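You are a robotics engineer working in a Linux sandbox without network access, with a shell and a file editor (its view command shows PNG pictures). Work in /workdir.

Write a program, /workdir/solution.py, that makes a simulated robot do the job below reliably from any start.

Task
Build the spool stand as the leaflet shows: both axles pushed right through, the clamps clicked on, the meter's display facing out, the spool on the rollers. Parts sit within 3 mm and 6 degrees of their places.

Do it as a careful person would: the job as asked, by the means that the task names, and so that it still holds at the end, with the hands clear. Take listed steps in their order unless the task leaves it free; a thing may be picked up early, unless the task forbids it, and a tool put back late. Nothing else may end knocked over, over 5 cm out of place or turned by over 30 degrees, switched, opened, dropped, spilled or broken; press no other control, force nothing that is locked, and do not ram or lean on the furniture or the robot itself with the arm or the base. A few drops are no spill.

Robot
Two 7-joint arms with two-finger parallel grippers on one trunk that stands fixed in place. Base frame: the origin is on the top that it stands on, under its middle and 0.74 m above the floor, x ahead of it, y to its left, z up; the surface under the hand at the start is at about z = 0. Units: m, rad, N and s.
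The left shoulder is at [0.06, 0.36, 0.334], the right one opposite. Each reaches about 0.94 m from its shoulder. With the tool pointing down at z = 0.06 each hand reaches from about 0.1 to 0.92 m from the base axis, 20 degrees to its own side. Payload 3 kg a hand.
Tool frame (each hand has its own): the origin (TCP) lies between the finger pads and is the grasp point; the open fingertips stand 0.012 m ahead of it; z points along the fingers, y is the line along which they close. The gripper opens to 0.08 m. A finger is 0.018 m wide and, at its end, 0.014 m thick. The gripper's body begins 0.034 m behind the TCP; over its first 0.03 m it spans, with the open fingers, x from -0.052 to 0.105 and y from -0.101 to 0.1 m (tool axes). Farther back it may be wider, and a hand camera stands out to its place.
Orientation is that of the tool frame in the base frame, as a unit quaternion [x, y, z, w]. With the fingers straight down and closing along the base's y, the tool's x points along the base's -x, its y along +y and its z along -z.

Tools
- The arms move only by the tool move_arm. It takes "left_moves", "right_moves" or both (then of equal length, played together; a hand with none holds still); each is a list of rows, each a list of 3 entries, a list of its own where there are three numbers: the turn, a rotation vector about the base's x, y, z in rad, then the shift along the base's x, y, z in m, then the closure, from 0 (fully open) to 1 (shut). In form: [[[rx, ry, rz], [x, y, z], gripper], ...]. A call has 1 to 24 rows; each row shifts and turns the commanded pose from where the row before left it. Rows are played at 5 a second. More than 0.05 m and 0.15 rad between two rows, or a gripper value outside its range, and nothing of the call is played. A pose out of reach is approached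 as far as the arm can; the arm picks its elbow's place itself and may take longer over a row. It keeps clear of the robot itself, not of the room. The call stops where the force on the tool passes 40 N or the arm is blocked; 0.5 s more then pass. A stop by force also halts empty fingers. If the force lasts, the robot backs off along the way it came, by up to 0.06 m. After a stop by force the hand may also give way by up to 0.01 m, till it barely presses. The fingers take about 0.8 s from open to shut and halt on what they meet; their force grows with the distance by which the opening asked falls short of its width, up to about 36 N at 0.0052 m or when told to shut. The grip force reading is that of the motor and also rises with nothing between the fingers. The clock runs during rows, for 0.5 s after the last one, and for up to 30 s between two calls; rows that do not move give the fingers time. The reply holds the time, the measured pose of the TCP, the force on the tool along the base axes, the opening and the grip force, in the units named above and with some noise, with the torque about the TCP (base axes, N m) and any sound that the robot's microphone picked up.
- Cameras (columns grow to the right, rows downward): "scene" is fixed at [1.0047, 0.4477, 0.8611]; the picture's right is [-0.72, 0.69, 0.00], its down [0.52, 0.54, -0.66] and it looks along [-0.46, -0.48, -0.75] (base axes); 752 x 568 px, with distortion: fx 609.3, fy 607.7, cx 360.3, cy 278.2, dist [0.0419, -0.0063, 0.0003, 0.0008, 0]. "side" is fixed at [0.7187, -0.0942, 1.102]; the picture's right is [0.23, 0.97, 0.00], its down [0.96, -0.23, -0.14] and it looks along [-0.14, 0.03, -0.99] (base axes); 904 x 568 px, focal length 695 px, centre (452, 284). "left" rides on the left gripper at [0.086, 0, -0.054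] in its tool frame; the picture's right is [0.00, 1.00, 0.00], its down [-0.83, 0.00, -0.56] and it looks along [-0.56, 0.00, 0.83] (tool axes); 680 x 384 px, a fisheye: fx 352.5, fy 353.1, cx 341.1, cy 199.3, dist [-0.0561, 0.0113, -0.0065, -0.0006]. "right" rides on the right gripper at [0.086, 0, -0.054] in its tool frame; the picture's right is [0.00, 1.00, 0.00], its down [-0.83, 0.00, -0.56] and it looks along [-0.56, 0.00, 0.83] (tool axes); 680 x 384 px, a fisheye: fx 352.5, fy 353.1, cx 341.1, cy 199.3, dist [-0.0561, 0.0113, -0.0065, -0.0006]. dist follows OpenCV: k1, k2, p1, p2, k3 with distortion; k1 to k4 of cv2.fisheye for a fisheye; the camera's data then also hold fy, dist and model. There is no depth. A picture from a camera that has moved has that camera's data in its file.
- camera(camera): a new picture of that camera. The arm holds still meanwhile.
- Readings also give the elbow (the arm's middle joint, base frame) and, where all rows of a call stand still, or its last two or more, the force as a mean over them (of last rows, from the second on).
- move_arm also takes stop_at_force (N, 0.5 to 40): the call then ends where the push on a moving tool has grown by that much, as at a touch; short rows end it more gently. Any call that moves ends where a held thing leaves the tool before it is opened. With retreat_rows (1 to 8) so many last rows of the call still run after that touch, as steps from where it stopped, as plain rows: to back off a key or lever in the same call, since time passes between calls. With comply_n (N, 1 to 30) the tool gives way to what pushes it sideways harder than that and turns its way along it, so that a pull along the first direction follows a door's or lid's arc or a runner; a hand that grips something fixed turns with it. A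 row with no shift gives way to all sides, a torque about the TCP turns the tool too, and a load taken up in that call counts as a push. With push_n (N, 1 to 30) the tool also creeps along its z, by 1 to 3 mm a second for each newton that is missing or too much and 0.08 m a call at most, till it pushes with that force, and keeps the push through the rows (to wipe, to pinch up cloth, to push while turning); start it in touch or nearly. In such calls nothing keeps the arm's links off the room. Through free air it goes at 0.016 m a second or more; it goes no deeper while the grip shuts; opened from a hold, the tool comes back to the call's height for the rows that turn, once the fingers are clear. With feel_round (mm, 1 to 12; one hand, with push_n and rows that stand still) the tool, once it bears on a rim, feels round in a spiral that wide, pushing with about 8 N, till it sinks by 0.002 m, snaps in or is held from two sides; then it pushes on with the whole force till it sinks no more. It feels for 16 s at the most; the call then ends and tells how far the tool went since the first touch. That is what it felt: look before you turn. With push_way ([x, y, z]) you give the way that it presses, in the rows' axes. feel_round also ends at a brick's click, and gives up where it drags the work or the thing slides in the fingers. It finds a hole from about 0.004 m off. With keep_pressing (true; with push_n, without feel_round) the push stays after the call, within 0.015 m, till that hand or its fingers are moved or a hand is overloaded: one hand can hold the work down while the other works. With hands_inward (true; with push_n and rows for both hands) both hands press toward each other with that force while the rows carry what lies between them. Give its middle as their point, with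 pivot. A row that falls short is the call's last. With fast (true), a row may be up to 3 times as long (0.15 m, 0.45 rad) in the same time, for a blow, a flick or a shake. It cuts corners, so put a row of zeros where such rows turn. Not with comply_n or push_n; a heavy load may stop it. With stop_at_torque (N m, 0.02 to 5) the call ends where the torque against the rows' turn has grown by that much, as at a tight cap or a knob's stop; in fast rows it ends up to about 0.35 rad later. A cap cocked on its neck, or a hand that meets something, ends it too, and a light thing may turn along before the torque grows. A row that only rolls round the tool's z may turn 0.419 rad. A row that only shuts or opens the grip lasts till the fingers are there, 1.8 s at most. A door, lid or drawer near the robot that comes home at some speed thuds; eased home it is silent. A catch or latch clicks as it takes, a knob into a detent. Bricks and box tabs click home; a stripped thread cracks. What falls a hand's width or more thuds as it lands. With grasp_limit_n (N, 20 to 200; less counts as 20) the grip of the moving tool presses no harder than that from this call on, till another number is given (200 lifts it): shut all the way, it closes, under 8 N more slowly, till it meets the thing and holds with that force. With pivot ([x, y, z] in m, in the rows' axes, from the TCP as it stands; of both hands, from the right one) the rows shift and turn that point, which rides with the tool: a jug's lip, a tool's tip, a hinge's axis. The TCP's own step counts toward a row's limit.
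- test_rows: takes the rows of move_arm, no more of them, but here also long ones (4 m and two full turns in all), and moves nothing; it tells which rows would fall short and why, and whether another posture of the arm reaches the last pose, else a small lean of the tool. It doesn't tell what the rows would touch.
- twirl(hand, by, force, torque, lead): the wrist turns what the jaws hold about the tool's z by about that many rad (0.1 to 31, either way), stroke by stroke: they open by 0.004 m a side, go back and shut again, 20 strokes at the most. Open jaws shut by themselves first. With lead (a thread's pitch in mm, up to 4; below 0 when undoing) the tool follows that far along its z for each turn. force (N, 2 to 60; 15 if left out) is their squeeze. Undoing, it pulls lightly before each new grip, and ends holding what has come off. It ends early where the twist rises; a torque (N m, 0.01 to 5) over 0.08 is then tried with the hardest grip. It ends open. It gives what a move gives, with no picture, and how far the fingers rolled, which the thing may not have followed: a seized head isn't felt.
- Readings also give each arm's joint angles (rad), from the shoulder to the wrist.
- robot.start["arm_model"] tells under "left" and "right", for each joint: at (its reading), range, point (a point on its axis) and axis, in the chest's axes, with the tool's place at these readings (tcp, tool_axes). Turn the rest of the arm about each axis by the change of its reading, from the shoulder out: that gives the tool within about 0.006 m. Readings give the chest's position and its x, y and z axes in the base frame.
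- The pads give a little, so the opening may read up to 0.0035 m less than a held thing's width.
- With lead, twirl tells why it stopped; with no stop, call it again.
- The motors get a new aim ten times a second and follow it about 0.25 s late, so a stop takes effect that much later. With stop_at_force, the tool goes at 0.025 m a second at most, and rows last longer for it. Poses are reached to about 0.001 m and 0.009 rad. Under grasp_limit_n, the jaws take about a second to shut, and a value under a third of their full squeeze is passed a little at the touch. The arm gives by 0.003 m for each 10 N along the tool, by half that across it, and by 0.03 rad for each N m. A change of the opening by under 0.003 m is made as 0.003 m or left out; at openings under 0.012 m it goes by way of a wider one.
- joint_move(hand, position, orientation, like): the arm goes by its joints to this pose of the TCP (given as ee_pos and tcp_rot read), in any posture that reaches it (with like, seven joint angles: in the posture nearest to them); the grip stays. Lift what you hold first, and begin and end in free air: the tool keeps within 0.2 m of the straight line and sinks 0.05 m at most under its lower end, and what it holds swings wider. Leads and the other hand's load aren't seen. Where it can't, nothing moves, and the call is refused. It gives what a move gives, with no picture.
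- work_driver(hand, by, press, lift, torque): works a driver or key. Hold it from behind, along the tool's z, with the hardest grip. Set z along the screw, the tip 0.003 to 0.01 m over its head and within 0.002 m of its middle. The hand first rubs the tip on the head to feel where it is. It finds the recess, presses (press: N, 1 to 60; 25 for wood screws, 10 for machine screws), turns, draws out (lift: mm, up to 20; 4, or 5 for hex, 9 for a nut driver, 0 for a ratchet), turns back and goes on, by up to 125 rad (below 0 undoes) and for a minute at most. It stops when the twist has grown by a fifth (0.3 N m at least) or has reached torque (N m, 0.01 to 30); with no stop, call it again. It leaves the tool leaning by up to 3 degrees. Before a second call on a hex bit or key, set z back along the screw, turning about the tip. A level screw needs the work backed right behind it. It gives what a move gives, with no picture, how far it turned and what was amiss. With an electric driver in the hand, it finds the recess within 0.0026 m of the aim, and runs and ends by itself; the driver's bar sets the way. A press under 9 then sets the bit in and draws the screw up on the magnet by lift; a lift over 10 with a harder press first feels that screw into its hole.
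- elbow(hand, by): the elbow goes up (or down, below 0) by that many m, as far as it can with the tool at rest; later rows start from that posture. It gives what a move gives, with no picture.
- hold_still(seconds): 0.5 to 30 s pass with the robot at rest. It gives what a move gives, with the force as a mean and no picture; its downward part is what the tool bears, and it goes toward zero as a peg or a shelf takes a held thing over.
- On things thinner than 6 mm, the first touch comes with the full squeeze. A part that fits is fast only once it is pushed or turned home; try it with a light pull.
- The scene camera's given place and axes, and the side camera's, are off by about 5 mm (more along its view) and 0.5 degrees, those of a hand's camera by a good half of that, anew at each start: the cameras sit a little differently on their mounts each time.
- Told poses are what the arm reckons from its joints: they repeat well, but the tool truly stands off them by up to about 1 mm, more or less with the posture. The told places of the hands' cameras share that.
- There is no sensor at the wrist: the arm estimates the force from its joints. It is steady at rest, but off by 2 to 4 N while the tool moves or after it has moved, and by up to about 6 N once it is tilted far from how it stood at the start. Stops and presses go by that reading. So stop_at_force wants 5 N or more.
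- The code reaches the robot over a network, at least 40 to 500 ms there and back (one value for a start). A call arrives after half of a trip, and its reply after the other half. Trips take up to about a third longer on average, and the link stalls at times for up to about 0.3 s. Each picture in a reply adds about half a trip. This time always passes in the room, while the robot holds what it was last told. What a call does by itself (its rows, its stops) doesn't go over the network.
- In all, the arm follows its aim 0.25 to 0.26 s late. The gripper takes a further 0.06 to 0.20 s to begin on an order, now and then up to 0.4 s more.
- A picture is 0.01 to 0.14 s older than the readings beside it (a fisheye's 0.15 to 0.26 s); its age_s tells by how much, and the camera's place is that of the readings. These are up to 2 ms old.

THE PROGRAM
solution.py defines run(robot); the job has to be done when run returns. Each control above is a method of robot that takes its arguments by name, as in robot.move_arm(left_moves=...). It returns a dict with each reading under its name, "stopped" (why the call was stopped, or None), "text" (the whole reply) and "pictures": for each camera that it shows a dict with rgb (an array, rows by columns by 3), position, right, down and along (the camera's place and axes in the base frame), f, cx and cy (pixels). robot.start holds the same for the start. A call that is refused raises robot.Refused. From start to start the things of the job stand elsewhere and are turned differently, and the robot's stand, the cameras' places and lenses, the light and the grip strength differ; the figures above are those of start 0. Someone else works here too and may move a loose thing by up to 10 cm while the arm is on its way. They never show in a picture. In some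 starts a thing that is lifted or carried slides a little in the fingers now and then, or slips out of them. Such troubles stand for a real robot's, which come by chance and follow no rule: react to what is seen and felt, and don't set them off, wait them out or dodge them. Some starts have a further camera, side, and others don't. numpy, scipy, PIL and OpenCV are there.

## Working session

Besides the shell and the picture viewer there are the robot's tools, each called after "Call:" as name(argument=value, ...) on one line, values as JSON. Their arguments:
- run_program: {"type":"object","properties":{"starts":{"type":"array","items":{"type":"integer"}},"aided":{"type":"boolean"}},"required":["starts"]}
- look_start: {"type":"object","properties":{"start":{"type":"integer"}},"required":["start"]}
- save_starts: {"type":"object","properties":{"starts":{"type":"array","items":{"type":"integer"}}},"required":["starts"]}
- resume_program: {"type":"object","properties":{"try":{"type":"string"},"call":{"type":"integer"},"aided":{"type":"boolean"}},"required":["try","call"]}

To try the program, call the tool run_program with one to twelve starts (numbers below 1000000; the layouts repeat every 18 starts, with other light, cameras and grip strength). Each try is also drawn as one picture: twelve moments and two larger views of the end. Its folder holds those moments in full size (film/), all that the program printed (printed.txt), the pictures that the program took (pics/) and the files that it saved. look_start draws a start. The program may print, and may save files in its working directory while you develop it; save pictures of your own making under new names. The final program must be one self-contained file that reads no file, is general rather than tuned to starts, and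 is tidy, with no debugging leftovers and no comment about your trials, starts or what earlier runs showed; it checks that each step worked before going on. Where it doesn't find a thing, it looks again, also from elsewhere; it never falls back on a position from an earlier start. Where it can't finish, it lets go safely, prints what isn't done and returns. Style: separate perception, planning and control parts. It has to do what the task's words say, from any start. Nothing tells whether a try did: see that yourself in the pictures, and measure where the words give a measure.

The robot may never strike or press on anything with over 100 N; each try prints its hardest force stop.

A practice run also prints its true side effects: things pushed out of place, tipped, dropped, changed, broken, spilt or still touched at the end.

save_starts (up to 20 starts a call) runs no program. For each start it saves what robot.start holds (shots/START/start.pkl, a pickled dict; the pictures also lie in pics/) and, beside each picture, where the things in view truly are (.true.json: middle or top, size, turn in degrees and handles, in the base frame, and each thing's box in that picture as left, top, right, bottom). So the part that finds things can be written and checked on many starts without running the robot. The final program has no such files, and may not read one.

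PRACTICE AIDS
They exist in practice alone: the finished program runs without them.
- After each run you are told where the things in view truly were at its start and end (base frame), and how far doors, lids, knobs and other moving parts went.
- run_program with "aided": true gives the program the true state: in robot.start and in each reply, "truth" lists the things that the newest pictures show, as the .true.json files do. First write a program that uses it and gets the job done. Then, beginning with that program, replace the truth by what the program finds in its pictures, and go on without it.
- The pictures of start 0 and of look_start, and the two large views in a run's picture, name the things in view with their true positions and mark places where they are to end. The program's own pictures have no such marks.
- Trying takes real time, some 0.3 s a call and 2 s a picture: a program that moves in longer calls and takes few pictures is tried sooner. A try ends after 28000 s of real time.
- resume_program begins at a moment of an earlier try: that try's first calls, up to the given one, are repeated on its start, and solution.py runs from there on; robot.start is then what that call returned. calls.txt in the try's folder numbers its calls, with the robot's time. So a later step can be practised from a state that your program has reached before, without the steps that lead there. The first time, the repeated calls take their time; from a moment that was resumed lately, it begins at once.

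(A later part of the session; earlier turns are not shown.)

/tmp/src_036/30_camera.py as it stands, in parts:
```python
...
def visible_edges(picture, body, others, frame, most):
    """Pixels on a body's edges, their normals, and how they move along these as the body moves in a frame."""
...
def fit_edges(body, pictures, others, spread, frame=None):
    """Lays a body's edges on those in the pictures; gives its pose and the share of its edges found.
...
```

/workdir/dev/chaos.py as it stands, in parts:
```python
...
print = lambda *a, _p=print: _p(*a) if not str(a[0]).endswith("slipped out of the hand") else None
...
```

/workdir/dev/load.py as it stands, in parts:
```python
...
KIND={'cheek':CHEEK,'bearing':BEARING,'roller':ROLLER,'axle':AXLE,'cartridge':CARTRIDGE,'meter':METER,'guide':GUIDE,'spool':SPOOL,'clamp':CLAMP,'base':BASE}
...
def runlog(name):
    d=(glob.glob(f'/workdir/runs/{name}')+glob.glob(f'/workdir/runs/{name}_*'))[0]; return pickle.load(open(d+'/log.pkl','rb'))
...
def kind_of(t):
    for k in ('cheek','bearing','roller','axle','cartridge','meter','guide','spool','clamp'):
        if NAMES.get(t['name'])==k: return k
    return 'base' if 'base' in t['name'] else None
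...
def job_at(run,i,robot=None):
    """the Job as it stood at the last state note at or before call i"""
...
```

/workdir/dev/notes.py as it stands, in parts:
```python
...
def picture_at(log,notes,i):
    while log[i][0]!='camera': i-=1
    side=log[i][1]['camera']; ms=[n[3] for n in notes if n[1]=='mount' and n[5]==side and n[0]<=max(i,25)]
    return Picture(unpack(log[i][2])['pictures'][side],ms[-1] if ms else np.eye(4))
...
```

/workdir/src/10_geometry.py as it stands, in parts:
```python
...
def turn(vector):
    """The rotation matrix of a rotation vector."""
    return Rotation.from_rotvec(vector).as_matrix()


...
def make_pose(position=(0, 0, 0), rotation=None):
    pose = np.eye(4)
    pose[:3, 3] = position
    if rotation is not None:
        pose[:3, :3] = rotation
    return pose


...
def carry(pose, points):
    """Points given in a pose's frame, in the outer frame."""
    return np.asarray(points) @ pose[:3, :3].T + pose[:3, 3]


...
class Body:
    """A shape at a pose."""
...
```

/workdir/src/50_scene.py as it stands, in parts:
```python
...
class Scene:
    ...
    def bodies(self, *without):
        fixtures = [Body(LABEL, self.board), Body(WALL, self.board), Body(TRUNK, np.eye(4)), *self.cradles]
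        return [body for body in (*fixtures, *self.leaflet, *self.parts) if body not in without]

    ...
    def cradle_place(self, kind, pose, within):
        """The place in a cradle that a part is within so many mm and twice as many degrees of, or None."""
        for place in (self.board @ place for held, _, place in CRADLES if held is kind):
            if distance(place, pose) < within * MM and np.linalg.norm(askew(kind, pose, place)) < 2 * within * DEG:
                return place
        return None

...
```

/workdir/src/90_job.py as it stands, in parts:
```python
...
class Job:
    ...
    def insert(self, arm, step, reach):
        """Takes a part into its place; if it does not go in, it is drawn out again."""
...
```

View /tmp/s.png

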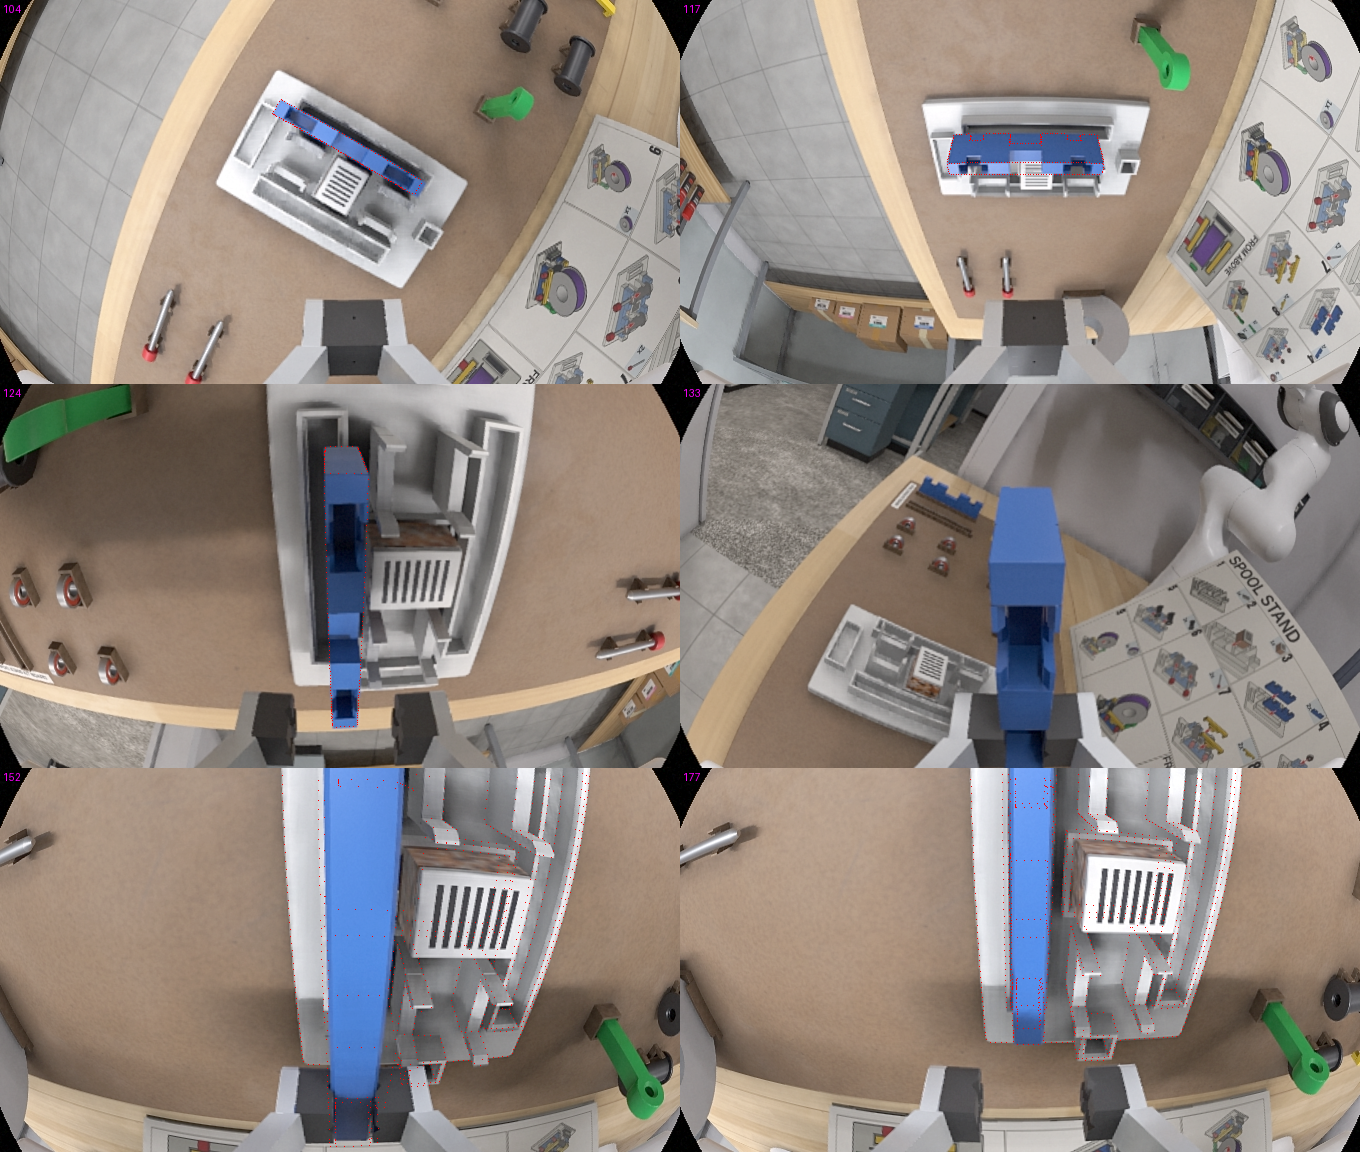

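```bash
cd /workdir && cat src/30_camera.py src/40_search.py
```

```text
# ---------------------------------------------------------------------------------------------
# Perception: pictures and edge fitting
# ---------------------------------------------------------------------------------------------

class Picture:
    """A picture with its camera's pose and lens, and the bodies that ride in front of that camera."""

    def __init__(self, data, mount=np.eye(4), screens=()):
        self.rgb = np.asarray(data["rgb"], np.float32)
        axes = Rotation.from_matrix(np.column_stack([data["right"], data["down"], data["along"]])).as_matrix()
        self.pose = make_pose(data["position"], axes) @ mount
        self.size = np.array(self.rgb.shape[1::-1])
        self.focal = np.array([data["f"], data.get("fy", data["f"])])
        self.centre = np.array([data["cx"], data["cy"]])
        self.fisheye = data.get("model") == "fisheye"
        self.dist = np.array(data.get("dist", np.zeros(5)), float)
        self.screens = list(screens)
        self.classes = None

    @property
    def eye(self):
        return self.pose[:3, 3]

    def project(self, points):
        """The pixels of points; those outside the lens's field come out far off the picture."""
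        x, y, z = np.moveaxis((points - self.eye) @ self.pose[:3, :3], -1, 0)
        off_axis = np.arctan2(np.hypot(x, y), z)
        if self.fisheye:
            scale = off_axis * np.polyval([*self.dist[::-1], 1], off_axis ** 2) / (np.hypot(x, y) + 1e-12)
            u, v = x * scale, y * scale
        else:
            k1, k2, p1, p2, k3 = self.dist
            x, y = x / np.maximum(z, 1e-6), y / np.maximum(z, 1e-6)
            square = x * x + y * y
            scale = np.polyval([k3, k2, k1, 1], square)
            u = x * scale + 2 * p1 * x * y + p2 * (square + 2 * x * x)
            v = y * scale + 2 * p2 * x * y + p1 * (square + 2 * y * y)
        pixels = np.stack([u, v], -1) * self.focal + self.centre
        return np.where(off_axis[..., None] < (1.06 if self.fisheye else 0.85), pixels, -1000.0)

    def inside(self, pixels, border):
        return ((pixels > border) & (pixels < self.size - 1 - border)).all(-1)

    def shows(self, points, others):
        """Which points are in the picture with nothing in front of them."""
        shown = self.inside(self.project(points), 5)
        for body in (*self.screens, *others):
            shown[shown] = ~body.hides(self.eye, points[shown])
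        return shown


def sample(image, pixels, outside=None):
    """An image's values at a grid of pixels; off the image, those of its border or the value given."""
    pixels = pixels.astype(np.float32)
    mode = cv2.BORDER_REPLICATE if outside is None else cv2.BORDER_CONSTANT
    return cv2.remap(image, pixels[..., 0], pixels[..., 1], cv2.INTER_LINEAR, borderMode=mode,
                     borderValue=(outside or 0,) * 4)


def find_steps(picture, pixels, normals, reach):
    """The offsets and weights of the clearest steps in colour along a line through each pixel."""
    pitch = 1 / 3
    offsets = np.arange(-reach - 2, reach + 2, pitch)
    lines = pixels[:, None] + offsets[:, None] * normals[:, None]
    tangents = normals[:, None, ::-1] * (1, -1)
    colours = sum(sample(picture.rgb, lines + side * tangents) for side in (-2, -1, 0, 1, 2)) / 5
    slope = np.linalg.norm(gaussian_filter1d(colours, 0.7 / pitch, axis=1, order=1), axis=2) / pitch
    before, here, after = slope[:, :-2], slope[:, 1:-1], slope[:, 2:]
    contrast = np.maximum(here - 2.5, 0) / (colours[:, 1:-1].mean(2) + 40)
    weights = np.where((here >= before) & (here > after), contrast / (contrast + 0.06), 0)
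    places = offsets[1:-1] + pitch * np.clip((before - after) / (2 * (before - 2 * here + after) - 1e-9), -1, 1)
    best = np.argsort(-weights, axis=1)[:, :3 + int(reach / 4)]
    return np.take_along_axis(places, best, 1).T, np.take_along_axis(weights, best, 1).T


def visible_edges(picture, body, others, frame, most):
    """Pixels on a body's edges, their normals, and how they move along these as the body moves in a frame."""
    points, tangents = body.shape.edges(carry(invert(body.pose), picture.eye))
    points, tangents = carry(body.pose, points), tangents @ body.pose[:3, :3].T
    along = (picture.project(points + 0.1 * MM * tangents) - picture.project(points)) / 0.1
    length = np.linalg.norm(along, axis=1)
    chosen = np.flatnonzero(picture.shows(points, others) & (length > 0.3) & (length < 50))
    chosen = chosen[np.linspace(0, len(chosen) - 1, min(most, len(chosen))).astype(int)]
    points, normals = points[chosen], along[chosen, ::-1] * (1, -1) / length[chosen, None]
    pixels = picture.project(points)
    slopes = np.column_stack([((picture.project(points + 1e-6 * axis) - pixels) * normals).sum(1) / 1e-6
                              for axis in frame[:3, :3].T])
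    return pixels, normals, np.hstack([slopes, np.cross(carry(invert(frame), points), slopes)])


def fit_edges(body, pictures, others, spread, frame=None):
    """Lays a body's edges on those in the pictures; gives its pose and the share of its edges found.

    `spread` tells how far (mm along, then degrees about the axes of `frame`) the body may be from its
    pose. The search starts from many poses within that, and then narrows in on the best of them.
    """
    frame = make_pose(body.middle) if frame is None else frame
    spread = np.array(spread) * np.repeat([MM, DEG], 3)
    random = np.random.default_rng(0)
    change, found = np.zeros(6), 0.0

    def changed():
        return frame @ make_pose(change[:3], turn(change[3:])) @ invert(frame) @ body.pose

    for starts, share, most in ((120, 1.0, 160), (30, 0.25, 300), (1, 0.0, 700), (1, 0.0, 700)):
        views = [visible_edges(picture, Body(body.shape, changed()), others, frame, most) for picture in pictures]
        slopes = np.vstack([view[2] for view in views]) * spread
        if len(slopes) < 12:
            return changed(), 0.0
        scatter = share * np.sqrt((slopes ** 2).sum(1).mean())
        steps = [find_steps(picture, *view[:2], np.clip(3 * scatter, 4, 48))
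                 for picture, view in zip(pictures, views) if len(view[0])]
        places, weights = (np.hstack(column).astype(np.float32, "C") for column in zip(*steps))
        tries = random.normal(0, 1.2 * share, (starts, 6))
        tries[0] = 0
        trust = min(0.6, 150 / len(slopes))
        for width in np.geomspace(np.clip(scatter / 2.5, 1, 6), 1.2 if starts > 1 else 0.7, 7):
            misses = places - (tries @ slopes.T).astype(np.float32)[:, None]
            pulls = weights * np.exp(-0.5 * (misses / np.float32(width)) ** 2)
            total = pulls.sum(1)
            weighted = (trust / width * total / (total + 0.3))[..., None] * slopes
            pull = np.einsum("kmi,km->ki", weighted, (pulls * misses).sum(1) / (total + 1e-9))
            pull -= tries + change / spread
            tries += np.linalg.solve(weighted.transpose(0, 2, 1) @ slopes + np.eye(6), pull[..., None])[..., 0]
        best = np.argmax(pulls.max(1).mean(1) - 0.004 * ((tries + change / spread) ** 2).sum(1))
        change += tries[best] * spread
        found = ((np.abs(misses[best]) < 1.2) & (weights > 0.25)).any(0).mean()
    return changed(), found


# ---------------------------------------------------------------------------------------------
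# Perception: finding things by their colours
# ---------------------------------------------------------------------------------------------

# Classes of pixels: the mean and the spread of their tints, counted from the board's own tint.
PIXEL_CLASSES = {
    "board": ((0, 0, -0.15), (0.05, 0.05, 0.4)), "wood": ((-0.08, -0.05, 0.5), (0.07, 0.07, 0.3)),
    "brown": ((0.13, -0.14, -0.7), (0.06, 0.07, 0.4)), "shade": ((0.05, -0.03, -1.6), (0.15, 0.13, 0.4)),
    "grey": ((-0.19, 0.19, 0.3), (0.06, 0.06, 0.4)), "dark": ((-0.16, 0.17, -0.9), (0.06, 0.06, 0.45)),
    "blue": ((-0.6, 0.73, -0.5), (0.17, 0.15, 0.7)), "purple": ((0.35, 0.95, -0.6), (0.2, 0.2, 0.7)),
    "red": ((0.6, 0.16, -0.6), (0.28, 0.1, 0.7)), "orange": ((0.33, -0.3, -0.3), (0.14, 0.2, 0.5)),
    "green": ((-1.2, -0.6, -0.1), (0.35, 0.2, 0.6)), "yellow": ((-0.03, -0.85, 0.2), (0.08, 0.25, 0.6)),
    "display": ((-0.26, 0, 0), (0.05, 0.06, 0.35)),
}
# How much a class of pixels speaks for a part's colour; any class that isn't named speaks against it.
LIKENESS = {
    "grey": {"grey": 1, "dark": 0.5},
    "steel": {"grey": 1, "dark": 1, "shade": 0.3, "red": 0.3, "brown": 0, "orange": 0, "board": -0.3},
    "dark": {"dark": 1, "shade": 1, "grey": 0.8, "brown": 0.2, "red": -0.3, "board": -0.5},
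    "red": {"red": 1.5, "shade": 0.3, "brown": 0.3, "orange": 0.3, "dark": 0, "grey": -0.3, "board": -0.3},
    "orange": {"orange": 1, "brown": 0.5, "red": 0.3, "shade": 0, "board": -0.3, "wood": -0.5},
    "blue": {"blue": 1}, "purple": {"purple": 1}, "green": {"green": 1}, "yellow": {"yellow": 1},
    "display": {"display": 1.5, "wood": 0.3, "grey": 0, "board": 0.3, "dark": 0, "brown": 0, "shade": 0},
    "board": {"board": 1, "brown": 1, "shade": 1}, "anything": dict.fromkeys(PIXEL_CLASSES, 1),
}
VOTES = {colour: np.float32([likeness.get(name, -1) for name in PIXEL_CLASSES])
         for colour, likeness in LIKENESS.items()}


def tints(picture):
    """For each pixel the logarithms of red over green, of blue over green, and of green."""
    red, green, blue = np.moveaxis(np.log(cv2.GaussianBlur(picture.rgb, None, 0.6) + 4), -1, 0)
    return np.stack([red - green, blue - green, green], -1)


def is_brown(tint):
    return (tint[..., 0] > 0.08) & (tint[..., 0] - tint[..., 1] > 0.25)


def flat_grid(xs, ys, z):
    return np.stack(np.broadcast_arrays(*np.meshgrid(xs, ys), z), -1)


def covers(shape, pose, points):
    """Whether points lie clearly over or under a level slab."""
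    points = carry(invert(pose), points)
    return ((points > shape.low + 3 * MM) & (points < shape.high - 3 * MM))[..., :2].all(-1)


def find_board(pictures):
    """The board's pose, as the outline with the darker brown inside and the brighter wood outside."""
    centre, span = np.array([0.45, 0, 0]), np.arange(-200, 201) * 4 * MM
    grid = flat_grid(span, span, 0.0)
    contrast = 0
    for picture in pictures:
        tint = sample(tints(picture), picture.project(centre + grid + BOARD.middle), 0)
        brown, light = np.float32(is_brown(tint)), tint[..., 2]
        around = cv2.GaussianBlur(brown * light, None, 4) / (cv2.GaussianBlur(brown, None, 4) + 1e-3)
        contrast = contrast + brown * np.clip(light - around, -0.12, 0.12)
    matches = []
    for yaw in np.arange(-90, 90, 2) * DEG:
        outside = (np.abs(grid[80:-80, 80:-80] @ turn(yaw * Z)) - BOARD.high)[..., :2].max(-1)
        outline = np.float32(np.sign(outside) * (np.abs(outside) < 12 * MM))
        _, score, _, (column, row) = cv2.minMaxLoc(cv2.matchTemplate(contrast, outline, cv2.TM_CCORR))
        matches.append((score, make_pose(centre + grid[row + 120, column + 120], turn(yaw * Z))))
    return fit_edges(Body(BOARD, highest(matches)), pictures, [], (6, 6, 0.1, 0.01, 0.01, 1))[0]


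def mottled(tint, classes):
    """The patches in which warm tints change from bead to bead, as they do on the cartridge."""
    warm = np.float32([name in ("board", "wood", "brown", "orange") for name in PIXEL_CLASSES])[classes]
    share, mean, square = (cv2.GaussianBlur(warm * (tint[..., 0] - tint[..., 1]) ** k, None, 2.5) for k in range(3))
    patches = np.uint8(warm * (square * share - mean ** 2) > (0.075 * share) ** 2)
    patches = cv2.morphologyEx(patches, cv2.MORPH_CLOSE, np.ones((3, 3)))
    return cv2.morphologyEx(patches, cv2.MORPH_OPEN, np.ones((7, 7))) > 0


def classify(picture, board):
    """The class of each pixel; the board that the picture shows tells its exposure and colour cast."""
    tint = tints(picture)
    points = carry(board, flat_grid(np.linspace(-0.15, 0.15, 30), np.linspace(-0.43, 0.43, 86), BOARD_TOP))
    pixels = picture.project(points.reshape(-1, 3))
    seen = sample(tint, pixels[None], 0)[0]
    seen = seen[is_brown(seen)]
    tint -= np.median(seen, axis=0) if len(seen) > 30 else np.float32([0.2, -0.24, 4.7])
    costs = [(((tint - np.float32(mean)) / np.float32(spread)) ** 2).sum(-1) + np.float32(2 * np.log(spread).sum())
             for mean, spread in PIXEL_CLASSES.values()]
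    classes = np.argmin(costs, axis=0).astype(np.uint8)
    classes[mottled(tint, classes)] = list(PIXEL_CLASSES).index("orange")
    return classes


class Evidence:
    """What a picture says for and against each colour; if `novel`, only beyond what known bodies account for."""

    def __init__(self, picture, known, novel):
        self.picture, self.known = picture, known
        self.explained = np.zeros(picture.classes.shape, bool)
        outlines = {}
        for body in (*picture.screens, *known) if novel else ():
            for colour, wire in zip(body.shape.colours, body.shape.wires):
                pixels = picture.project(carry(body.pose, wire))
                pixels = pixels[pixels[:, 0] > -999].round().astype(np.int32)
                if len(pixels) > 2:
                    mask = outlines.setdefault(colour, np.zeros(picture.classes.shape, np.uint8))
                    cv2.fillConvexPoly(mask, cv2.convexHull(pixels), 1)
        for colour, mask in outlines.items():
            self.explained |= (cv2.dilate(mask, np.ones((5, 5))) > 0) & (VOTES[colour][picture.classes] >= 0)
        self.maps = {}

    def votes(self, colour, pixels):
        if colour not in self.maps:
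            votes = VOTES[colour][self.picture.classes]
            self.maps[colour] = np.where(self.explained, np.minimum(votes, 0), votes)
        return sample(self.maps[colour], pixels, 0)

    def support(self, body, shifts=np.zeros((1, 3)), rays=20):
        """For each of a body's colours: its votes at some shifts, summed over its area, and that area."""
        picture = self.picture
        towards = body.middle - picture.eye
        axes = turn(swing(Z, unit(towards)))
        flat = (body.corners - picture.eye) @ axes
        flat = flat[:, :2] / np.maximum(flat[:, 2:], 10 * MM)
        low, high = flat.min(0), flat.max(0)
        pitch = np.sqrt(np.prod(high - low)) / rays
        ways = flat_grid(*(np.arange(a + pitch / 2, b, pitch) for a, b in zip(low, high)), 1.0).reshape(-1, 3) @ axes.T
        entries = body.entries(picture.eye, picture.eye + ways)
        hit = np.isfinite(entries.min(0))
        points = picture.eye + ways[hit] * entries.min(0)[hit, None]
        shown = picture.shows(points, self.known)
        colours = np.array(body.shape.colours)[entries.argmin(0)[hit][shown]]
        pixels = picture.project(points[shown] + shifts[:, None])
        rows = [np.r_[self.votes(colour, pixels[:, colours == colour]).sum(1), (colours == colour).sum()]
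                if colour in colours else np.zeros(len(shifts) + 1) for colour in dict.fromkeys(body.shape.colours)]
        return np.array(rows) * pitch ** 2 * np.linalg.norm(towards)


def agreement(body, views):
    """How well the pictures agree with a body's colours, the worst of them counting most; from -1 to about 1."""
    votes, areas = sum(view.support(body) for view in views).T
    overall = votes.sum() / (areas.sum() + 1e-9)
    return (overall + min([overall, *(votes / (areas + 1e-9))[areas > 0.12 * areas.sum()]])) / 2


def standing_out(body, views):
    """How well the pictures agree with a body's colours, less what speaks for these all round it as well."""
    shifts = 1.2 * body.shape.radius * np.array([rotation[0] for rotation in turns(Z, 8)])
    support = sum(view.support(body, shifts, 10).sum(0) for view in views)
    return agreement(body, views) - max(0.0, np.median(support[:-1]) / (support[-1] + 1e-9))


def patch_likeness(mark, views, grid, pitch):
    """How much the pictures show a patch of a mark's colours and size at each point of a level grid."""
    total, weight = 0, 0.3
    for view in views:
        pixels = view.picture.project(grid)
        sharpness = view.picture.inside(pixels, 5) * 0.3 / np.linalg.norm(grid - view.picture.eye, axis=-1)
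        votes = np.max([view.votes(colour, pixels) for colour in mark.by_colour], axis=0)
        total, weight = total + sharpness * np.maximum(2 * votes - 1, 0), weight + sharpness
    too_big = np.ones((2 * int(mark.radius / pitch) + 3,) * 2)
    return cv2.morphologyEx(cv2.GaussianBlur(total / weight, None, 0.25 * mark.radius / pitch), cv2.MORPH_TOPHAT, too_big)


def likely_places(kind, views, board, most, around=None, tumbled=False):
    """Where on the bench, or round a place, the pictures show a kind's mark at its usual height or at any."""
    mark, pitch = kind.mark, 3 * MM
    centre, half = BENCH.middle, BENCH.high - BENCH.middle
    if around is not None:
        centre, half = carry(invert(board), around), np.full(3, 0.04 + mark.radius)
    spans = [middle + np.arange(-size - 0.12, size + 0.12, pitch) for middle, size in zip(centre[:2], half)]
    heights = np.arange(4, 80, 8) * MM if tumbled else [mark.middle[2] - kind.shape.low[2]]
    flat = np.array([flat_grid(*spans, BOARD_TOP + height) for height in heights])
    grids = carry(board, flat)
    likeness = np.array([patch_likeness(mark, views, grid, pitch) for grid in grids])
    likeness *= covers(BENCH, board, grids[0]) & (np.abs(flat[0] - centre) < half)[..., :2].all(-1)
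    places = []
    while len(places) < most and likeness.max() > 0.06:
        places.append(grids[np.unravel_index(likeness.argmax(), likeness.shape)])
        likeness[:, np.linalg.norm((grids[0] - places[-1])[..., :2], axis=-1) < 0.6 * mark.radius + 8 * MM] = 0
    return places


def distinct(kind, rotations, by):
    """Those of some rotations that make a part look different from all before them."""
    kept = np.zeros((1, 3, 3))
    for rotation in rotations:
        if np.abs(rotation @ kind.alike - kept[:, None]).max((2, 3)).min() > by:
            kept = np.vstack([kept, [rotation]])
    return kept[1:]


def resting_poses(kind, place, ground, ups):
    """The ways in which a part can lie on level ground with its mark over a place and one of some sides up."""
    slenderness = 2 * kind.shape.radius / (kind.shape.high - kind.shape.low).min()
    yaws = turns(Z, 12 + 2 * int(1.5 * slenderness))
    for rotation in distinct(kind, (yaw @ turn(swing(unit(up), Z)) for up in ups for yaw in yaws), 0.1):
        body = Body(kind.shape, make_pose(place - rotation @ kind.mark.middle, rotation))
        yield moved(body.pose, (ground - body.corners[:, 2].min()) * Z)


def tumbled_poses(kind, place):
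    """Poses in which a part has its mark at a place, turned in all ways."""
    rotations = distinct(kind, Rotation.random(2000, 0).as_matrix(), 0.22 if kind.round else 0.36)
    return [make_pose(place - rotation @ kind.mark.middle, rotation) for rotation in rotations]


def best_shift(shape, pose, views, shifts):
    support = sum(view.support(Body(shape, pose), shifts)[:, :-1].sum(0) for view in views)
    return support.max(), moved(pose, shifts[support.argmax()])


def match_colours(kind, poses, views, tumbled):
    """Those of some poses that fit the colours in the pictures best, once they are shifted and turned a little."""
    steps = np.linspace(-1, 1, 5 if tumbled else 9) * (8 * MM + 0.25 * kind.mark.radius)
    shifts = np.array(list(itertools.product(steps, steps, steps if tumbled else [0])))
    axes, sizes = (np.eye(3), (16, 10, 6, 3)) if tumbled else ([Z], (7, 3))
    matches = [best_shift(kind.shape, pose, views, shifts) for pose in poses]
    for _, pose in sorted(matches, key=lambda match: -match[0])[:3 + 5 * tumbled]:
        for size, axis in itertools.product(sizes, axes):
            middle = carry(pose, kind.shape.middle)
            pose = highest(best_shift(kind.shape, moved(pose, rotation=k * size * DEG * axis, about=middle), views, shifts / 4)
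                           for k in (-1, 0, 1))
        yield pose
```

```bash
cd /workdir && cat dev/load.py | head -80; cat dev/story.py | head -40; cat dev/seat_eval.py; cat dev/hooks.py; ls runs 2>/dev/null | tail -3; ls
```

```text
"""exec all src files into a namespace: from load import *"""
import glob, pickle, sys, time, json
sys.path.insert(0,'/workdir/dev')
for _f in sorted(glob.glob('/workdir/src/*.py')): exec(compile(open(_f).read(),_f,'exec'),globals())
from PIL import Image, ImageDraw
np.set_printoptions(precision=2,suppress=True,linewidth=200)
def start(n): return pickle.load(open(f'/workdir/shots/{n}/start.pkl','rb'))
STARTS=[*range(20),21,24,34,1000,5003,77777]
def sheet(ims,cols,path='/tmp/s.png',labels=None):
    h=max(i.shape[0] for i in ims); w=max(i.shape[1] for i in ims); rows=(len(ims)+cols-1)//cols
    o=Image.new('RGB',(w*cols,h*rows)); d=ImageDraw.Draw(o)
    for k,i in enumerate(ims):
        o.paste(Image.fromarray(np.ascontiguousarray(i.astype(np.uint8))),((k%cols)*w,(k//cols)*h))
        d.text(((k%cols)*w+3,(k//cols)*h+3),str(labels[k]) if labels else str(k),fill=(255,0,255))
    o.save(path)
def overlay(pic,bodies,others=(),centre=None,w=680,h=384,z=1.0,gam=0.75):
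    u0=pic.size/2 if centre is None else (pic.project(np.array(centre)) if len(centre)==3 else np.array(centre))
    M=np.array([[z,0,w/2-u0[0]*z],[0,z,h/2-u0[1]*z]])
    im=cv2.warpAffine(pic.rgb,M,(w,h),flags=cv2.INTER_CUBIC); im=(255*(np.clip(im,0,255)/255)**gam).astype(np.uint8)
    for b in bodies:
        px,_,_=visible_edges(pic,b,[o for o in (*others,*bodies) if o is not b],np.eye(4),5000)
        for q in (px-u0)*z+[w/2,h/2]:
            if z>1.5: cv2.circle(im,(int(round(q[0])),int(round(q[1]))),1,(255,0,0),-1)
            elif 0<=q[0]<w-1 and 0<=q[1]<h-1: im[int(round(q[1])),int(round(q[0]))]=(255,0,0)
    return im
def tool_pose(r,side): return make_pose(r[side+'_ee_pos'],Rotation.from_quat(r[side+'_tcp_rot']).as_matrix())
def six(p): return np.r_[p[:3,3]*1000,Rotation.from_matrix(p[:3,:3]).as_rotvec(degrees=True)]
KIND={'cheek':CHEEK,'bearing':BEARING,'roller':ROLLER,'axle':AXLE,'cartridge':CARTRIDGE,'meter':METER,'guide':GUIDE,'spool':SPOOL,'clamp':CLAMP,'base':BASE}
def truth_things(n):
    T={}
    for f in glob.glob(f'/workdir/shots/{n}/pics/*.true.json'):
        for t in json.load(open(f))['things']: T[(t['name'],tuple(t['centre']))]=t
    return list(T.values())
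def unpack(r):
    r=dict(r); r['pictures']={k:dict(v,rgb=cv2.imdecode(v['rgb'],-1)) for k,v in r['pictures'].items()}; return r
@lru_cache(maxsize=2)
def runlog(name):
    d=(glob.glob(f'/workdir/runs/{name}')+glob.glob(f'/workdir/runs/{name}_*'))[0]; return pickle.load(open(d+'/log.pkl','rb'))
class Replay:
    """plays a recorded run back, call by call"""
    class Refused(Exception): pass
    def __init__(s,name): s.log,s.notes=runlog(name); s.start=unpack(s.log[0][2]); s.i=0
    def __getattr__(s,n):
        def f(**k):
            s.i+=1
            if s.i>=len(s.log): raise EOFError('end of log')
            if s.log[s.i][0]!=n: raise EOFError(f'call {s.i}: {n} vs {s.log[s.i][0]}')
            return unpack(s.log[s.i][2])
        return f
def log_truth(log,upto=None):
    T={}
    for c in log[:upto]:
        t=c[2].get('truth') or []
        if isinstance(t,dict): t=[x for v in t.values() for x in (v['things'] if isinstance(v,dict) else v)]
        for x in t: T[(x['name'],tuple(np.round(x.get('centre',x.get('top')),3)))]=x
    return list(T.values())
NAMES={'side cheek':'cheek','red bearing':'bearing','flanged roller':'roller','knobbed axle':'axle','desiccant cartridge':'cartridge','humidity meter':'meter','filament guide':'guide','sample spool':'spool','bearing clamp':'clamp'}
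def kind_of(t):
    for k in ('cheek','bearing','roller','axle','cartridge','meter','guide','spool','clamp'):
        if NAMES.get(t['name'])==k: return k
    return 'base' if 'base' in t['name'] else None
def compare(scene,T,verbose=False):
    out=[]; used=set()
    for t in T:
        k=kind_of(t)
        if not k: continue
        c=np.array(t.get('centre',t.get('top')))
        ps=[p for p in scene.parts if p.kind.name==k]
        if not ps: out.append(f'MISSING {k}'); continue
        p=min(ps,key=lambda p:np.linalg.norm(p.middle-c)); e=(p.middle-c)*1000
        if np.linalg.norm(e)>12: out.append(f'MISSING {k}@{c}'); continue
        used.add(p)
        if verbose or np.linalg.norm(e)>3: out.append(f'{k} {np.round(e,1)}')
    for p in scene.parts:
        if p not in used and p.kind is not BASE: out.append(f'EXTRA {p.kind.name}@{np.round(p.middle,3)}')
    return out
def survey_pics(name):
    R=Replay(name); job=Job(R)
    shots={a:[(R.start['pictures'][a.side],a.pose)] for a in job.arms}; last={}
    for m,k,r in R.log[1:]:
"""story.py RUN [step..] : one line per step; with steps, one line per event"""
import sys; sys.path.insert(0,'/workdir/dev')
from load import *
from notes import truth_err
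log,notes=runlog(sys.argv[1]); want=[int(a) for a in sys.argv[2:]]
def near_truth(i,kind,pose):
    while i>0 and log[i][0]!='camera': i-=1
    T=[t for t in (log[i][2].get('truth') or []) if kind_of(t)==kind]
    if not T: return ''
    m=carry(pose,KIND[kind].shape.middle); t=min(T,key=lambda t:np.linalg.norm(np.array(t['centre'])-m))
    return 'T%s y%d t%s e%s'%(np.round(np.array(t['centre'])*1000).astype(int),t['yaw'],t.get('tilt'),np.round((m-t['centre'])*1000,1))
ev=[]; cur=None; first=0
def flush(step,i):
    global ev,first
    if step in want:
        for e in ev: print('  ',*e)
    elif not want and any(e[1] in('shove','drop','trouble','failed','hand') for e in ev):
        print(step,STEPS[step].kind.name,'%d:%d'%(first,i),' '.join({'trouble':'!'+str(e[2]).split(' ',2)[-1][:14].replace(' ','_')}.get(e[1],e[1] if e[1]!='grip' else 'g'+e[2].split()[1]) for e in ev if e[1] not in('confirm','held','push','click','misfit','display','stand','drop'))[:330])
    ev=[]; first=i
pend=[]; held=None
for i,what,kind,pose,x,y in notes:
    if what=='state':
        if cur is not None and x!=cur: flush(cur,last)
        cur=x; last=i; ev+=pend; pend=[]
        for side,a in zip('lr',y['arms']):
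            if a[4] is not None and (side,a[5][1])!=held:
                k=KIND[y['parts'][a[4]][0]]; g=k.grips[a[5][1]]; held=(side,a[5][1])
                ev.append((i,'grip','%s %s%d spot%s pose%s'%(side,'XYZ'[np.abs(g.axis).argmax()],g.width,g.spot,six(a[5][0]).round())))
        if all(a[4] is None for a in y['arms']): held=None
    elif what in('trouble','failed'): (ev if cur is not None and not pend else pend).append((i,what,y))
    elif what in('found','confirm','held','hand','seated') and kind in KIND and (i>30): pend.append((i,what,kind,'%.2f'%x,'%.2f'%y[0] if what=='confirm' else '',near_truth(i,kind,pose)))
    elif what=='push': pend.append((i,what,'%.1f'%x,y[1]))
    elif what in('click','drop'): pend.append((i,what,x))
    elif what=='shove': pend.append((i,what,y and (y[1]*1000).round()))
    elif what=='misfit' and abs(y[1])<20: pend.append((i,what,np.round(y,1)))
    elif what=='stand' and x<0.6: pend.append((i,what,'%.2f'%x))
flush(cur,last)
"""seat_eval.py: the seated check on empty and on filled seats, in pictures taken after a release"""
import sys; sys.path.insert(0,'/workdir/dev')
from load import *
import load
from notes import picture_at
rows=[]
def N(what,part,pose,a,b):
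    if what=='seated': rec.update(found=a,col=b)
    if what=='misfit': rec.update(mis=b)
load.NOTE=N
for name in sys.argv[1:]:
    name=name.split('/')[-1]; log,notes=runlog(name)
    for n in notes:
        if n[1]!='seated': continue
        i=n[0]; job,step=job_at(name,i); s=job.scene
        if not job.scene.holds(step): continue
        p=picture_at(log,notes,i); side=log[i][1]['camera']; a=job.arms[side=='right']
        p.screens=[Body(fingers_shape(round(a.width)),a.pose)]
        k=STEPS.index(step)
        for j in (k-1,k,k+1):
            if not 0<=j<16: continue
            st=STEPS[j]; old=next((q for q in s.parts if q.step is st),None)
            part=old or Part(st.kind.shape,s.seat(st),st.kind); keep=part.pose; part.display_seen=True
            rec={}; ok=s.fit_seated(part,st,p); part.pose=keep
            rows.append((name,i,j,j-k,bool(ok),rec.get('found'),rec.get('col'),rec.get('mis')))
pickle.dump(rows,open('/tmp/seat_rows.pkl','wb'))
for kind in dict.fromkeys(st.kind for st in STEPS):
    for d in (0,-1,1):
        R=[r for r in rows if STEPS[r[2]].kind is kind and r[3]==d]
        if R: print(kind.name,d,'ok %d/%d'%(sum(r[4] for r in R),len(R)),'found',np.percentile([r[5] for r in R],[0,10,50,90,100]),'col',np.percentile([r[6] for r in R],[0,10,50,90,100]))


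# ---- development hooks (not part of the final program)
import pickle as _pk, traceback as _tb, time as _tm
_LOG = []; _NOTES = []
def _pack(r):
    r = dict(r)
    r["pictures"] = {k: dict(v, rgb=cv2.imencode(".png", np.asarray(v["rgb"]), [cv2.IMWRITE_PNG_COMPRESSION, 1])[1]) for k, v in (r.get("pictures") or {}).items()}
    return r
class _Rec:
    def __init__(s, robot):
        s._r = robot; s.start = robot.start; s.Refused = robot.Refused; _LOG.append(("start", {}, _pack(robot.start)))
    def __getattr__(s, n):
        def f(**k):
            r = getattr(s._r, n)(**k); _LOG.append((n, k, _pack(r))); return r
        return f
def NOTE(what, part, pose, a, b):
    _NOTES.append((len(_LOG) - 1, what, part and part.kind.name, None if pose is None else pose.copy(), a, b))
_run = run
def run(robot):
    t = _tm.process_time()
    try: _run(_Rec(robot))
    except Exception: print(_tb.format_exc()[-900:])
    finally:
        _pk.dump((_LOG, _NOTES), open("log.pkl", "wb"))
        print("calls", len(_LOG) - 1, "pics", sum(c[0] == "camera" for c in _LOG), "cpu %.0f" % (_tm.process_time() - t))
_work_on = Job.advance
def _state(job):
    s = job.scene
    return dict(board=s.board, leaflet=[b.pose for b in s.leaflet], parked=[a.parked for a in job.arms],
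                parts=[(p.kind.name, p.pose.copy(), p.step and STEPS.index(p.step), p.held, p.display_seen) for p in s.parts],
                arms=[({k: v for k, v in a.reply.items() if k.startswith(a.side)}, a.aim, a.opening, a.mount, a.load and s.parts.index(a.load),
                       a.load and (a.grasp.pose, next(i for i, g in enumerate(a.load.kind.grips) if g is a.grasp.grip))) for a in job.arms])
_BEGAN = {}; _SAID = set()
def print(*a, _p=print):
    if a not in _SAID: _p(*a)
    _SAID.add(a)
def _w(job, step):
    if len(_LOG) - _BEGAN.setdefault(step, len(_LOG)) > 420: raise Exception("dev: too many calls in step %d" % STEPS.index(step))
    try: _work_on(job, step)
    finally: _NOTES.append((len(_LOG) - 1, "state", None, None, STEPS.index(step), _state(job)))
Job.advance = _w
039_start49
039_start80
039_start83
__pycache__
dev
pics
runs
shots
solution.py
src
start0
```

```bash
cd /workdir && export OMP_NUM_THREADS=1 && sed -n 80,120p dev/load.py; ls runs | tr '\n' ' ' | tail -c 900; cat > dev/flip_eval.py <<'E'
"""flip_eval.py runs: a pose against its turned-over twin, on logged confirm pictures"""
import sys; sys.path.insert(0,'/workdir/dev')
from load import *
from notes import picture_at
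def score(kind,pose,p,others):
    pose,found=fit_edges(Body(kind.shape,pose),[p],others,(2,)*6)
    n=len(visible_edges(p,Body(kind.shape,pose),others,pose,10**4)[0])
    return pose,found,n
for name in sys.argv[1:]:
    name=name.split('/')[-1]; log,notes=runlog(name)
    for n in notes:
        if n[1]!='confirm' or n[2] not in('cheek','clamp'): continue
        i=n[0]; kind=KIND[n[2]]; job,step=job_at(name,i); s=job.scene
        if s.cradle_place(kind,n[3],4) is not None and i%5: continue
        p=picture_at(log,notes,i); j=i
        while log[j][0]!='camera': j-=1
        m=carry(n[3],kind.shape.middle); T=[t for t in (log[j][2].get('truth') or []) if kind_of(t)==n[2]]
        if not T: continue
        t=min(T,key=lambda t:np.linalg.norm(np.array(t['centre'])-m))
        others=[b for b in s.bodies() if not(getattr(b,'kind',None) is kind and np.linalg.norm(b.middle-m)<0.03)]
        flip=turn(np.pi*X); mid=kind.shape.middle
        a=score(kind,n[3],p,others); b=score(kind,n[3]@make_pose(mid-flip@mid,flip),p,others)
        sa,sb=(2*a[1]-1)*a[2],(2*b[1]-1)*b[2]
        print(name,i,n[2],'est tilt %3d true %s err %.0f'%(np.degrees(np.arccos(np.clip(n[3][2,2],-1,1))),t.get('tilt'),1000*np.linalg.norm(m-t['centre'])),'%.2f %d | %.2f %d -> %d %d'%(a[1],a[2],b[1],b[2],sa,sb),'FLIP' if sb>sa else '')
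E
(python dev/flip_eval.py runs/039_start3[679]* runs/039_start4[0258] > /tmp/f1.txt 2>&1 &); python dev/flip_eval.py runs/038* runs/039_start{49,80,83,106} runs/037* > /tmp/f2.txt 2>&1; sleep 20; wc -l /tmp/f1.txt /tmp/f2.txt; cat /tmp/f1.txt /tmp/f2.txt | awk '$6>3 || $8>3 || /FLIP/' | cut -c1-110 | head -90
```

```text
    for m,k,r in R.log[1:]:
        if m=='move_arm': last=r
        elif k.get('camera') in('left','right'):
            a=job.arms[k['camera']=='right']; shots[a].append((unpack(r)['pictures'][a.side],tool_pose(last,a.side)))
            if sum(map(len,shots.values()))==10: break
    pics=[]
    for a in job.arms:
        a.mount=find_mount(shots[a]); pics+=[Picture(d,a.mount,[Body(fingers_shape(80),t)]) for d,t in shots[a][1:]]
    return R,job,pics,shots
PALETTE=np.uint8([(150,110,80),(240,220,170),(90,50,20),(0,0,0),(210,210,210),(80,80,80),(40,80,220),(150,50,200),(230,20,20),(255,140,0),(30,200,60),(255,240,0),(150,255,200)])
def job_at(run,i,robot=None):
    """the Job as it stood at the last state note at or before call i"""
    global find_board
    R=Replay(run); n=[n for n in R.notes if n[1]=='state' and n[0]<=i][-1]; st=n[5]
    keep,find_board=find_board,lambda p:st['board']; job=Job(R); find_board=keep; R.i=n[0]; s=job.scene
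    s.board=st['board']; s.leaflet=[Body(LEAFLET,p) for p in st['leaflet']]
    for a,p in zip(job.arms,st.get('parked',(0,0))): a.parked=p
    s.parts=[Part(KIND[k].shape,p,KIND[k],None if sp is None else STEPS[sp],h,d) for k,p,sp,h,d in st['parts']]
    for a,(r,aim,op,m,ld,g) in zip(job.arms,st['arms']):
        a.reply,a.aim,a.opening,a.mount=r,aim,op,m
        if ld is not None: a.load=s.parts[ld]; a.grasp=Grasp(g[0],a.load.kind.grips[g[1]])
    return job,STEPS[n[4]]
tart47 030_start49 030_start50 030_start51 030_start52 030_start53 030_start54 030_start55 030_start56 030_start57 030_start58 030_start59 031_start16 032_start34 032_start52 033_start60 033_start61 033_start62 033_start63 033_start64 033_start65 033_start66 033_start67 033_start68 033_start69 033_start70 033_start71 034_start72 034_start73 034_start74 034_start75 034_start76 034_start77 034_start80 034_start82 034_start83 034_start87 034_start88 034_start89 035_start101 035_start106 035_start89 035_start90 035_start91 035_start93 035_start95 035_start96 036_start87 036_start88 037_start101 037_start106 037_start80 037_start82 037_start83 037_start87 037_start89 037_start90 037_start91 037_start93 037_start95 037_start96 038_start87 038_start90 039_start106 039_start36 039_start37 039_start38 039_start39 039_start40 039_start42 039_start45 039_start48 039_start49 039_start80 039_start83    65 /tmp/f1.txt
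  103 /tmp/f2.txt
  168 total
039_start36 104 cheek est tilt 177 true 0 err 8 0.97 183 | 0.95 291 -> 171 262 FLIP
039_start36 111 cheek est tilt 179 true 0 err 2 0.69 232 | 0.76 363 -> 90 191 FLIP
039_start36 117 cheek est tilt 178 true 0 err 1 0.71 247 | 0.95 358 -> 104 322 FLIP
039_start36 124 cheek est tilt 179 true 0 err 1 0.96 254 | 0.78 378 -> 233 214 
039_start37 112 cheek est tilt 179 true 28 err 41 0.71 104 | 0.47 187 -> 44 -10 
039_start37 151 cheek est tilt 153 true 28 err 5 0.60 237 | 0.79 338 -> 48 198 FLIP
039_start37 154 cheek est tilt 152 true 28 err 2 0.93 181 | 0.80 307 -> 154 185 FLIP
039_start45 272 cheek est tilt  71 true 72 err 4 0.80 313 | 0.50 275 -> 187 1 
039_start45 278 cheek est tilt  71 true 72 err 2 0.85 319 | 0.57 286 -> 225 39 
039_start45 282 cheek est tilt  71 true 72 err 1 0.81 334 | 0.60 248 -> 206 50 
039_start45 287 cheek est tilt  71 true 72 err 1 0.84 319 | 0.56 286 -> 218 34 
039_start45 291 cheek est tilt  71 true 72 err 1 0.79 346 | 0.63 249 -> 198 63 
039_start45 296 cheek est tilt  71 true 72 err 2 0.86 318 | 0.55 283 -> 226 26 
039_start45 299 cheek est tilt  69 true 72 err 1 0.78 359 | 0.95 223 -> 199 201 FLIP
039_start45 305 cheek est tilt  71 true 72 err 3 0.80 314 | 0.52 276 -> 188 11 
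039_start45 308 cheek est tilt  70 true 72 err 1 0.81 311 | 0.96 221 -> 193 205 FLIP
039_start45 315 cheek est tilt  71 true 72 err 4 0.82 313 | 0.54 274 -> 198 23 
039_start45 318 cheek est tilt  70 true 72 err 2 0.79 316 | 0.96 221 -> 182 203 FLIP
039_start45 324 cheek est tilt  71 true 72 err 4 0.80 315 | 0.49 276 -> 189 -3 
039_start45 327 cheek est tilt  70 true 72 err 1 0.80 324 | 0.95 222 -> 194 202 FLIP
039_start45 334 cheek est tilt  71 true 72 err 4 0.77 314 | 0.49 276 -> 172 -3 
039_start45 337 cheek est tilt  69 true 72 err 1 0.76 357 | 0.97 222 -> 182 210 FLIP
039_start45 344 cheek est tilt  86 true 42 err 176 0.56 327 | 0.60 285 -> 42 58 FLIP
039_start45 504 cheek est tilt 179 true 174 err 2 0.95 243 | 0.39 359 -> 218 -80 
039_start45 507 cheek est tilt 173 true 174 err 2 0.99 122 | 0.55 323 -> 120 33 
039_start45 951 clamp est tilt  89 true 90 err 1 0.82 252 | 0.24 236 -> 161 -123 
039_start45 990 clamp est tilt  89 true 90 err 1 0.81 260 | 0.26 247 -> 163 -120 
039_start45 993 clamp est tilt  89 true 90 err 0 0.79 209 | 0.26 223 -> 123 -105 
039_start48 193 cheek est tilt   0 true 0 err 3 0.65 251 | 0.84 115 -> 72 79 FLIP
039_start48 658 clamp est tilt  90 true 90 err 2 0.93 203 | 0.44 209 -> 173 -27 
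039_start48 678 clamp est tilt  89 true 90 err 2 0.94 182 | 0.52 124 -> 160 5 
039_start48 681 clamp est tilt  89 true 90 err 2 0.78 151 | 0.45 202 -> 85 -21 
039_start48 735 clamp est tilt   0 true 10 err 3 0.93 231 | 0.39 275 -> 197 -59 
039_start48 738 clamp est tilt   9 true 10 err 2 0.83 225 | 0.53 259 -> 149 15 
039_start49 133 cheek est tilt 111 true 113 err 2 0.90 244 | 0.57 297 -> 196 38 
039_start49 136 cheek est tilt 111 true 113 err 3 0.89 194 | 0.36 301 -> 149 -83 
039_start49 697 clamp est tilt  89 true 90 err 2 0.92 263 | 0.62 230 -> 221 56 
039_start49 700 clamp est tilt  90 true 90 err 1 0.77 188 | 0.36 214 -> 100 -61 
039_start80 548 clamp est tilt  90 true 90 err 0 0.95 248 | 0.36 268 -> 224 -76 
039_start80 585 clamp est tilt  89 true 90 err 1 0.93 263 | 0.52 227 -> 225 7 
039_start80 590 clamp est tilt  90 true 90 err 1 0.84 240 | 0.31 270 -> 162 -104 
039_start106 726 clamp est tilt  90 true 90 err 2 0.95 239 | 0.47 275 -> 215 -19 
039_start106 729 clamp est tilt  88 true 90 err 1 0.86 195 | 0.53 233 -> 138 13 
037_start106 190 cheek est tilt  89 true 90 err 2 0.95 264 | 0.49 360 -> 238 -3 
037_start106 193 cheek est tilt  90 true 90 err 1 0.95 152 | 0.46 158 -> 138 -11 
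037_start93 528 clamp est tilt  90 true 90 err 0 0.91 207 | 0.27 205 -> 170 -95 
037_start93 534 clamp est tilt  89 true 90 err 1 0.84 251 | 0.44 234 -> 169 -29 
037_start93 625 clamp est tilt  90 true 90 err 1 0.85 194 | 0.34 123 -> 137 -38 
037_start93 648 clamp est tilt  89 true 90 err 0 0.93 192 | 0.49 101 -> 166 -2 
037_start93 651 clamp est tilt  89 true 90 err 1 0.79 195 | 0.55 233 -> 112 21 
037_start95 109 cheek est tilt 104 true 106 err 2 0.96 248 | 0.50 331 -> 226 -3 
037_start95 112 cheek est tilt 104 true 106 err 0 0.80 142 | 0.40 163 -> 86 -31 
```

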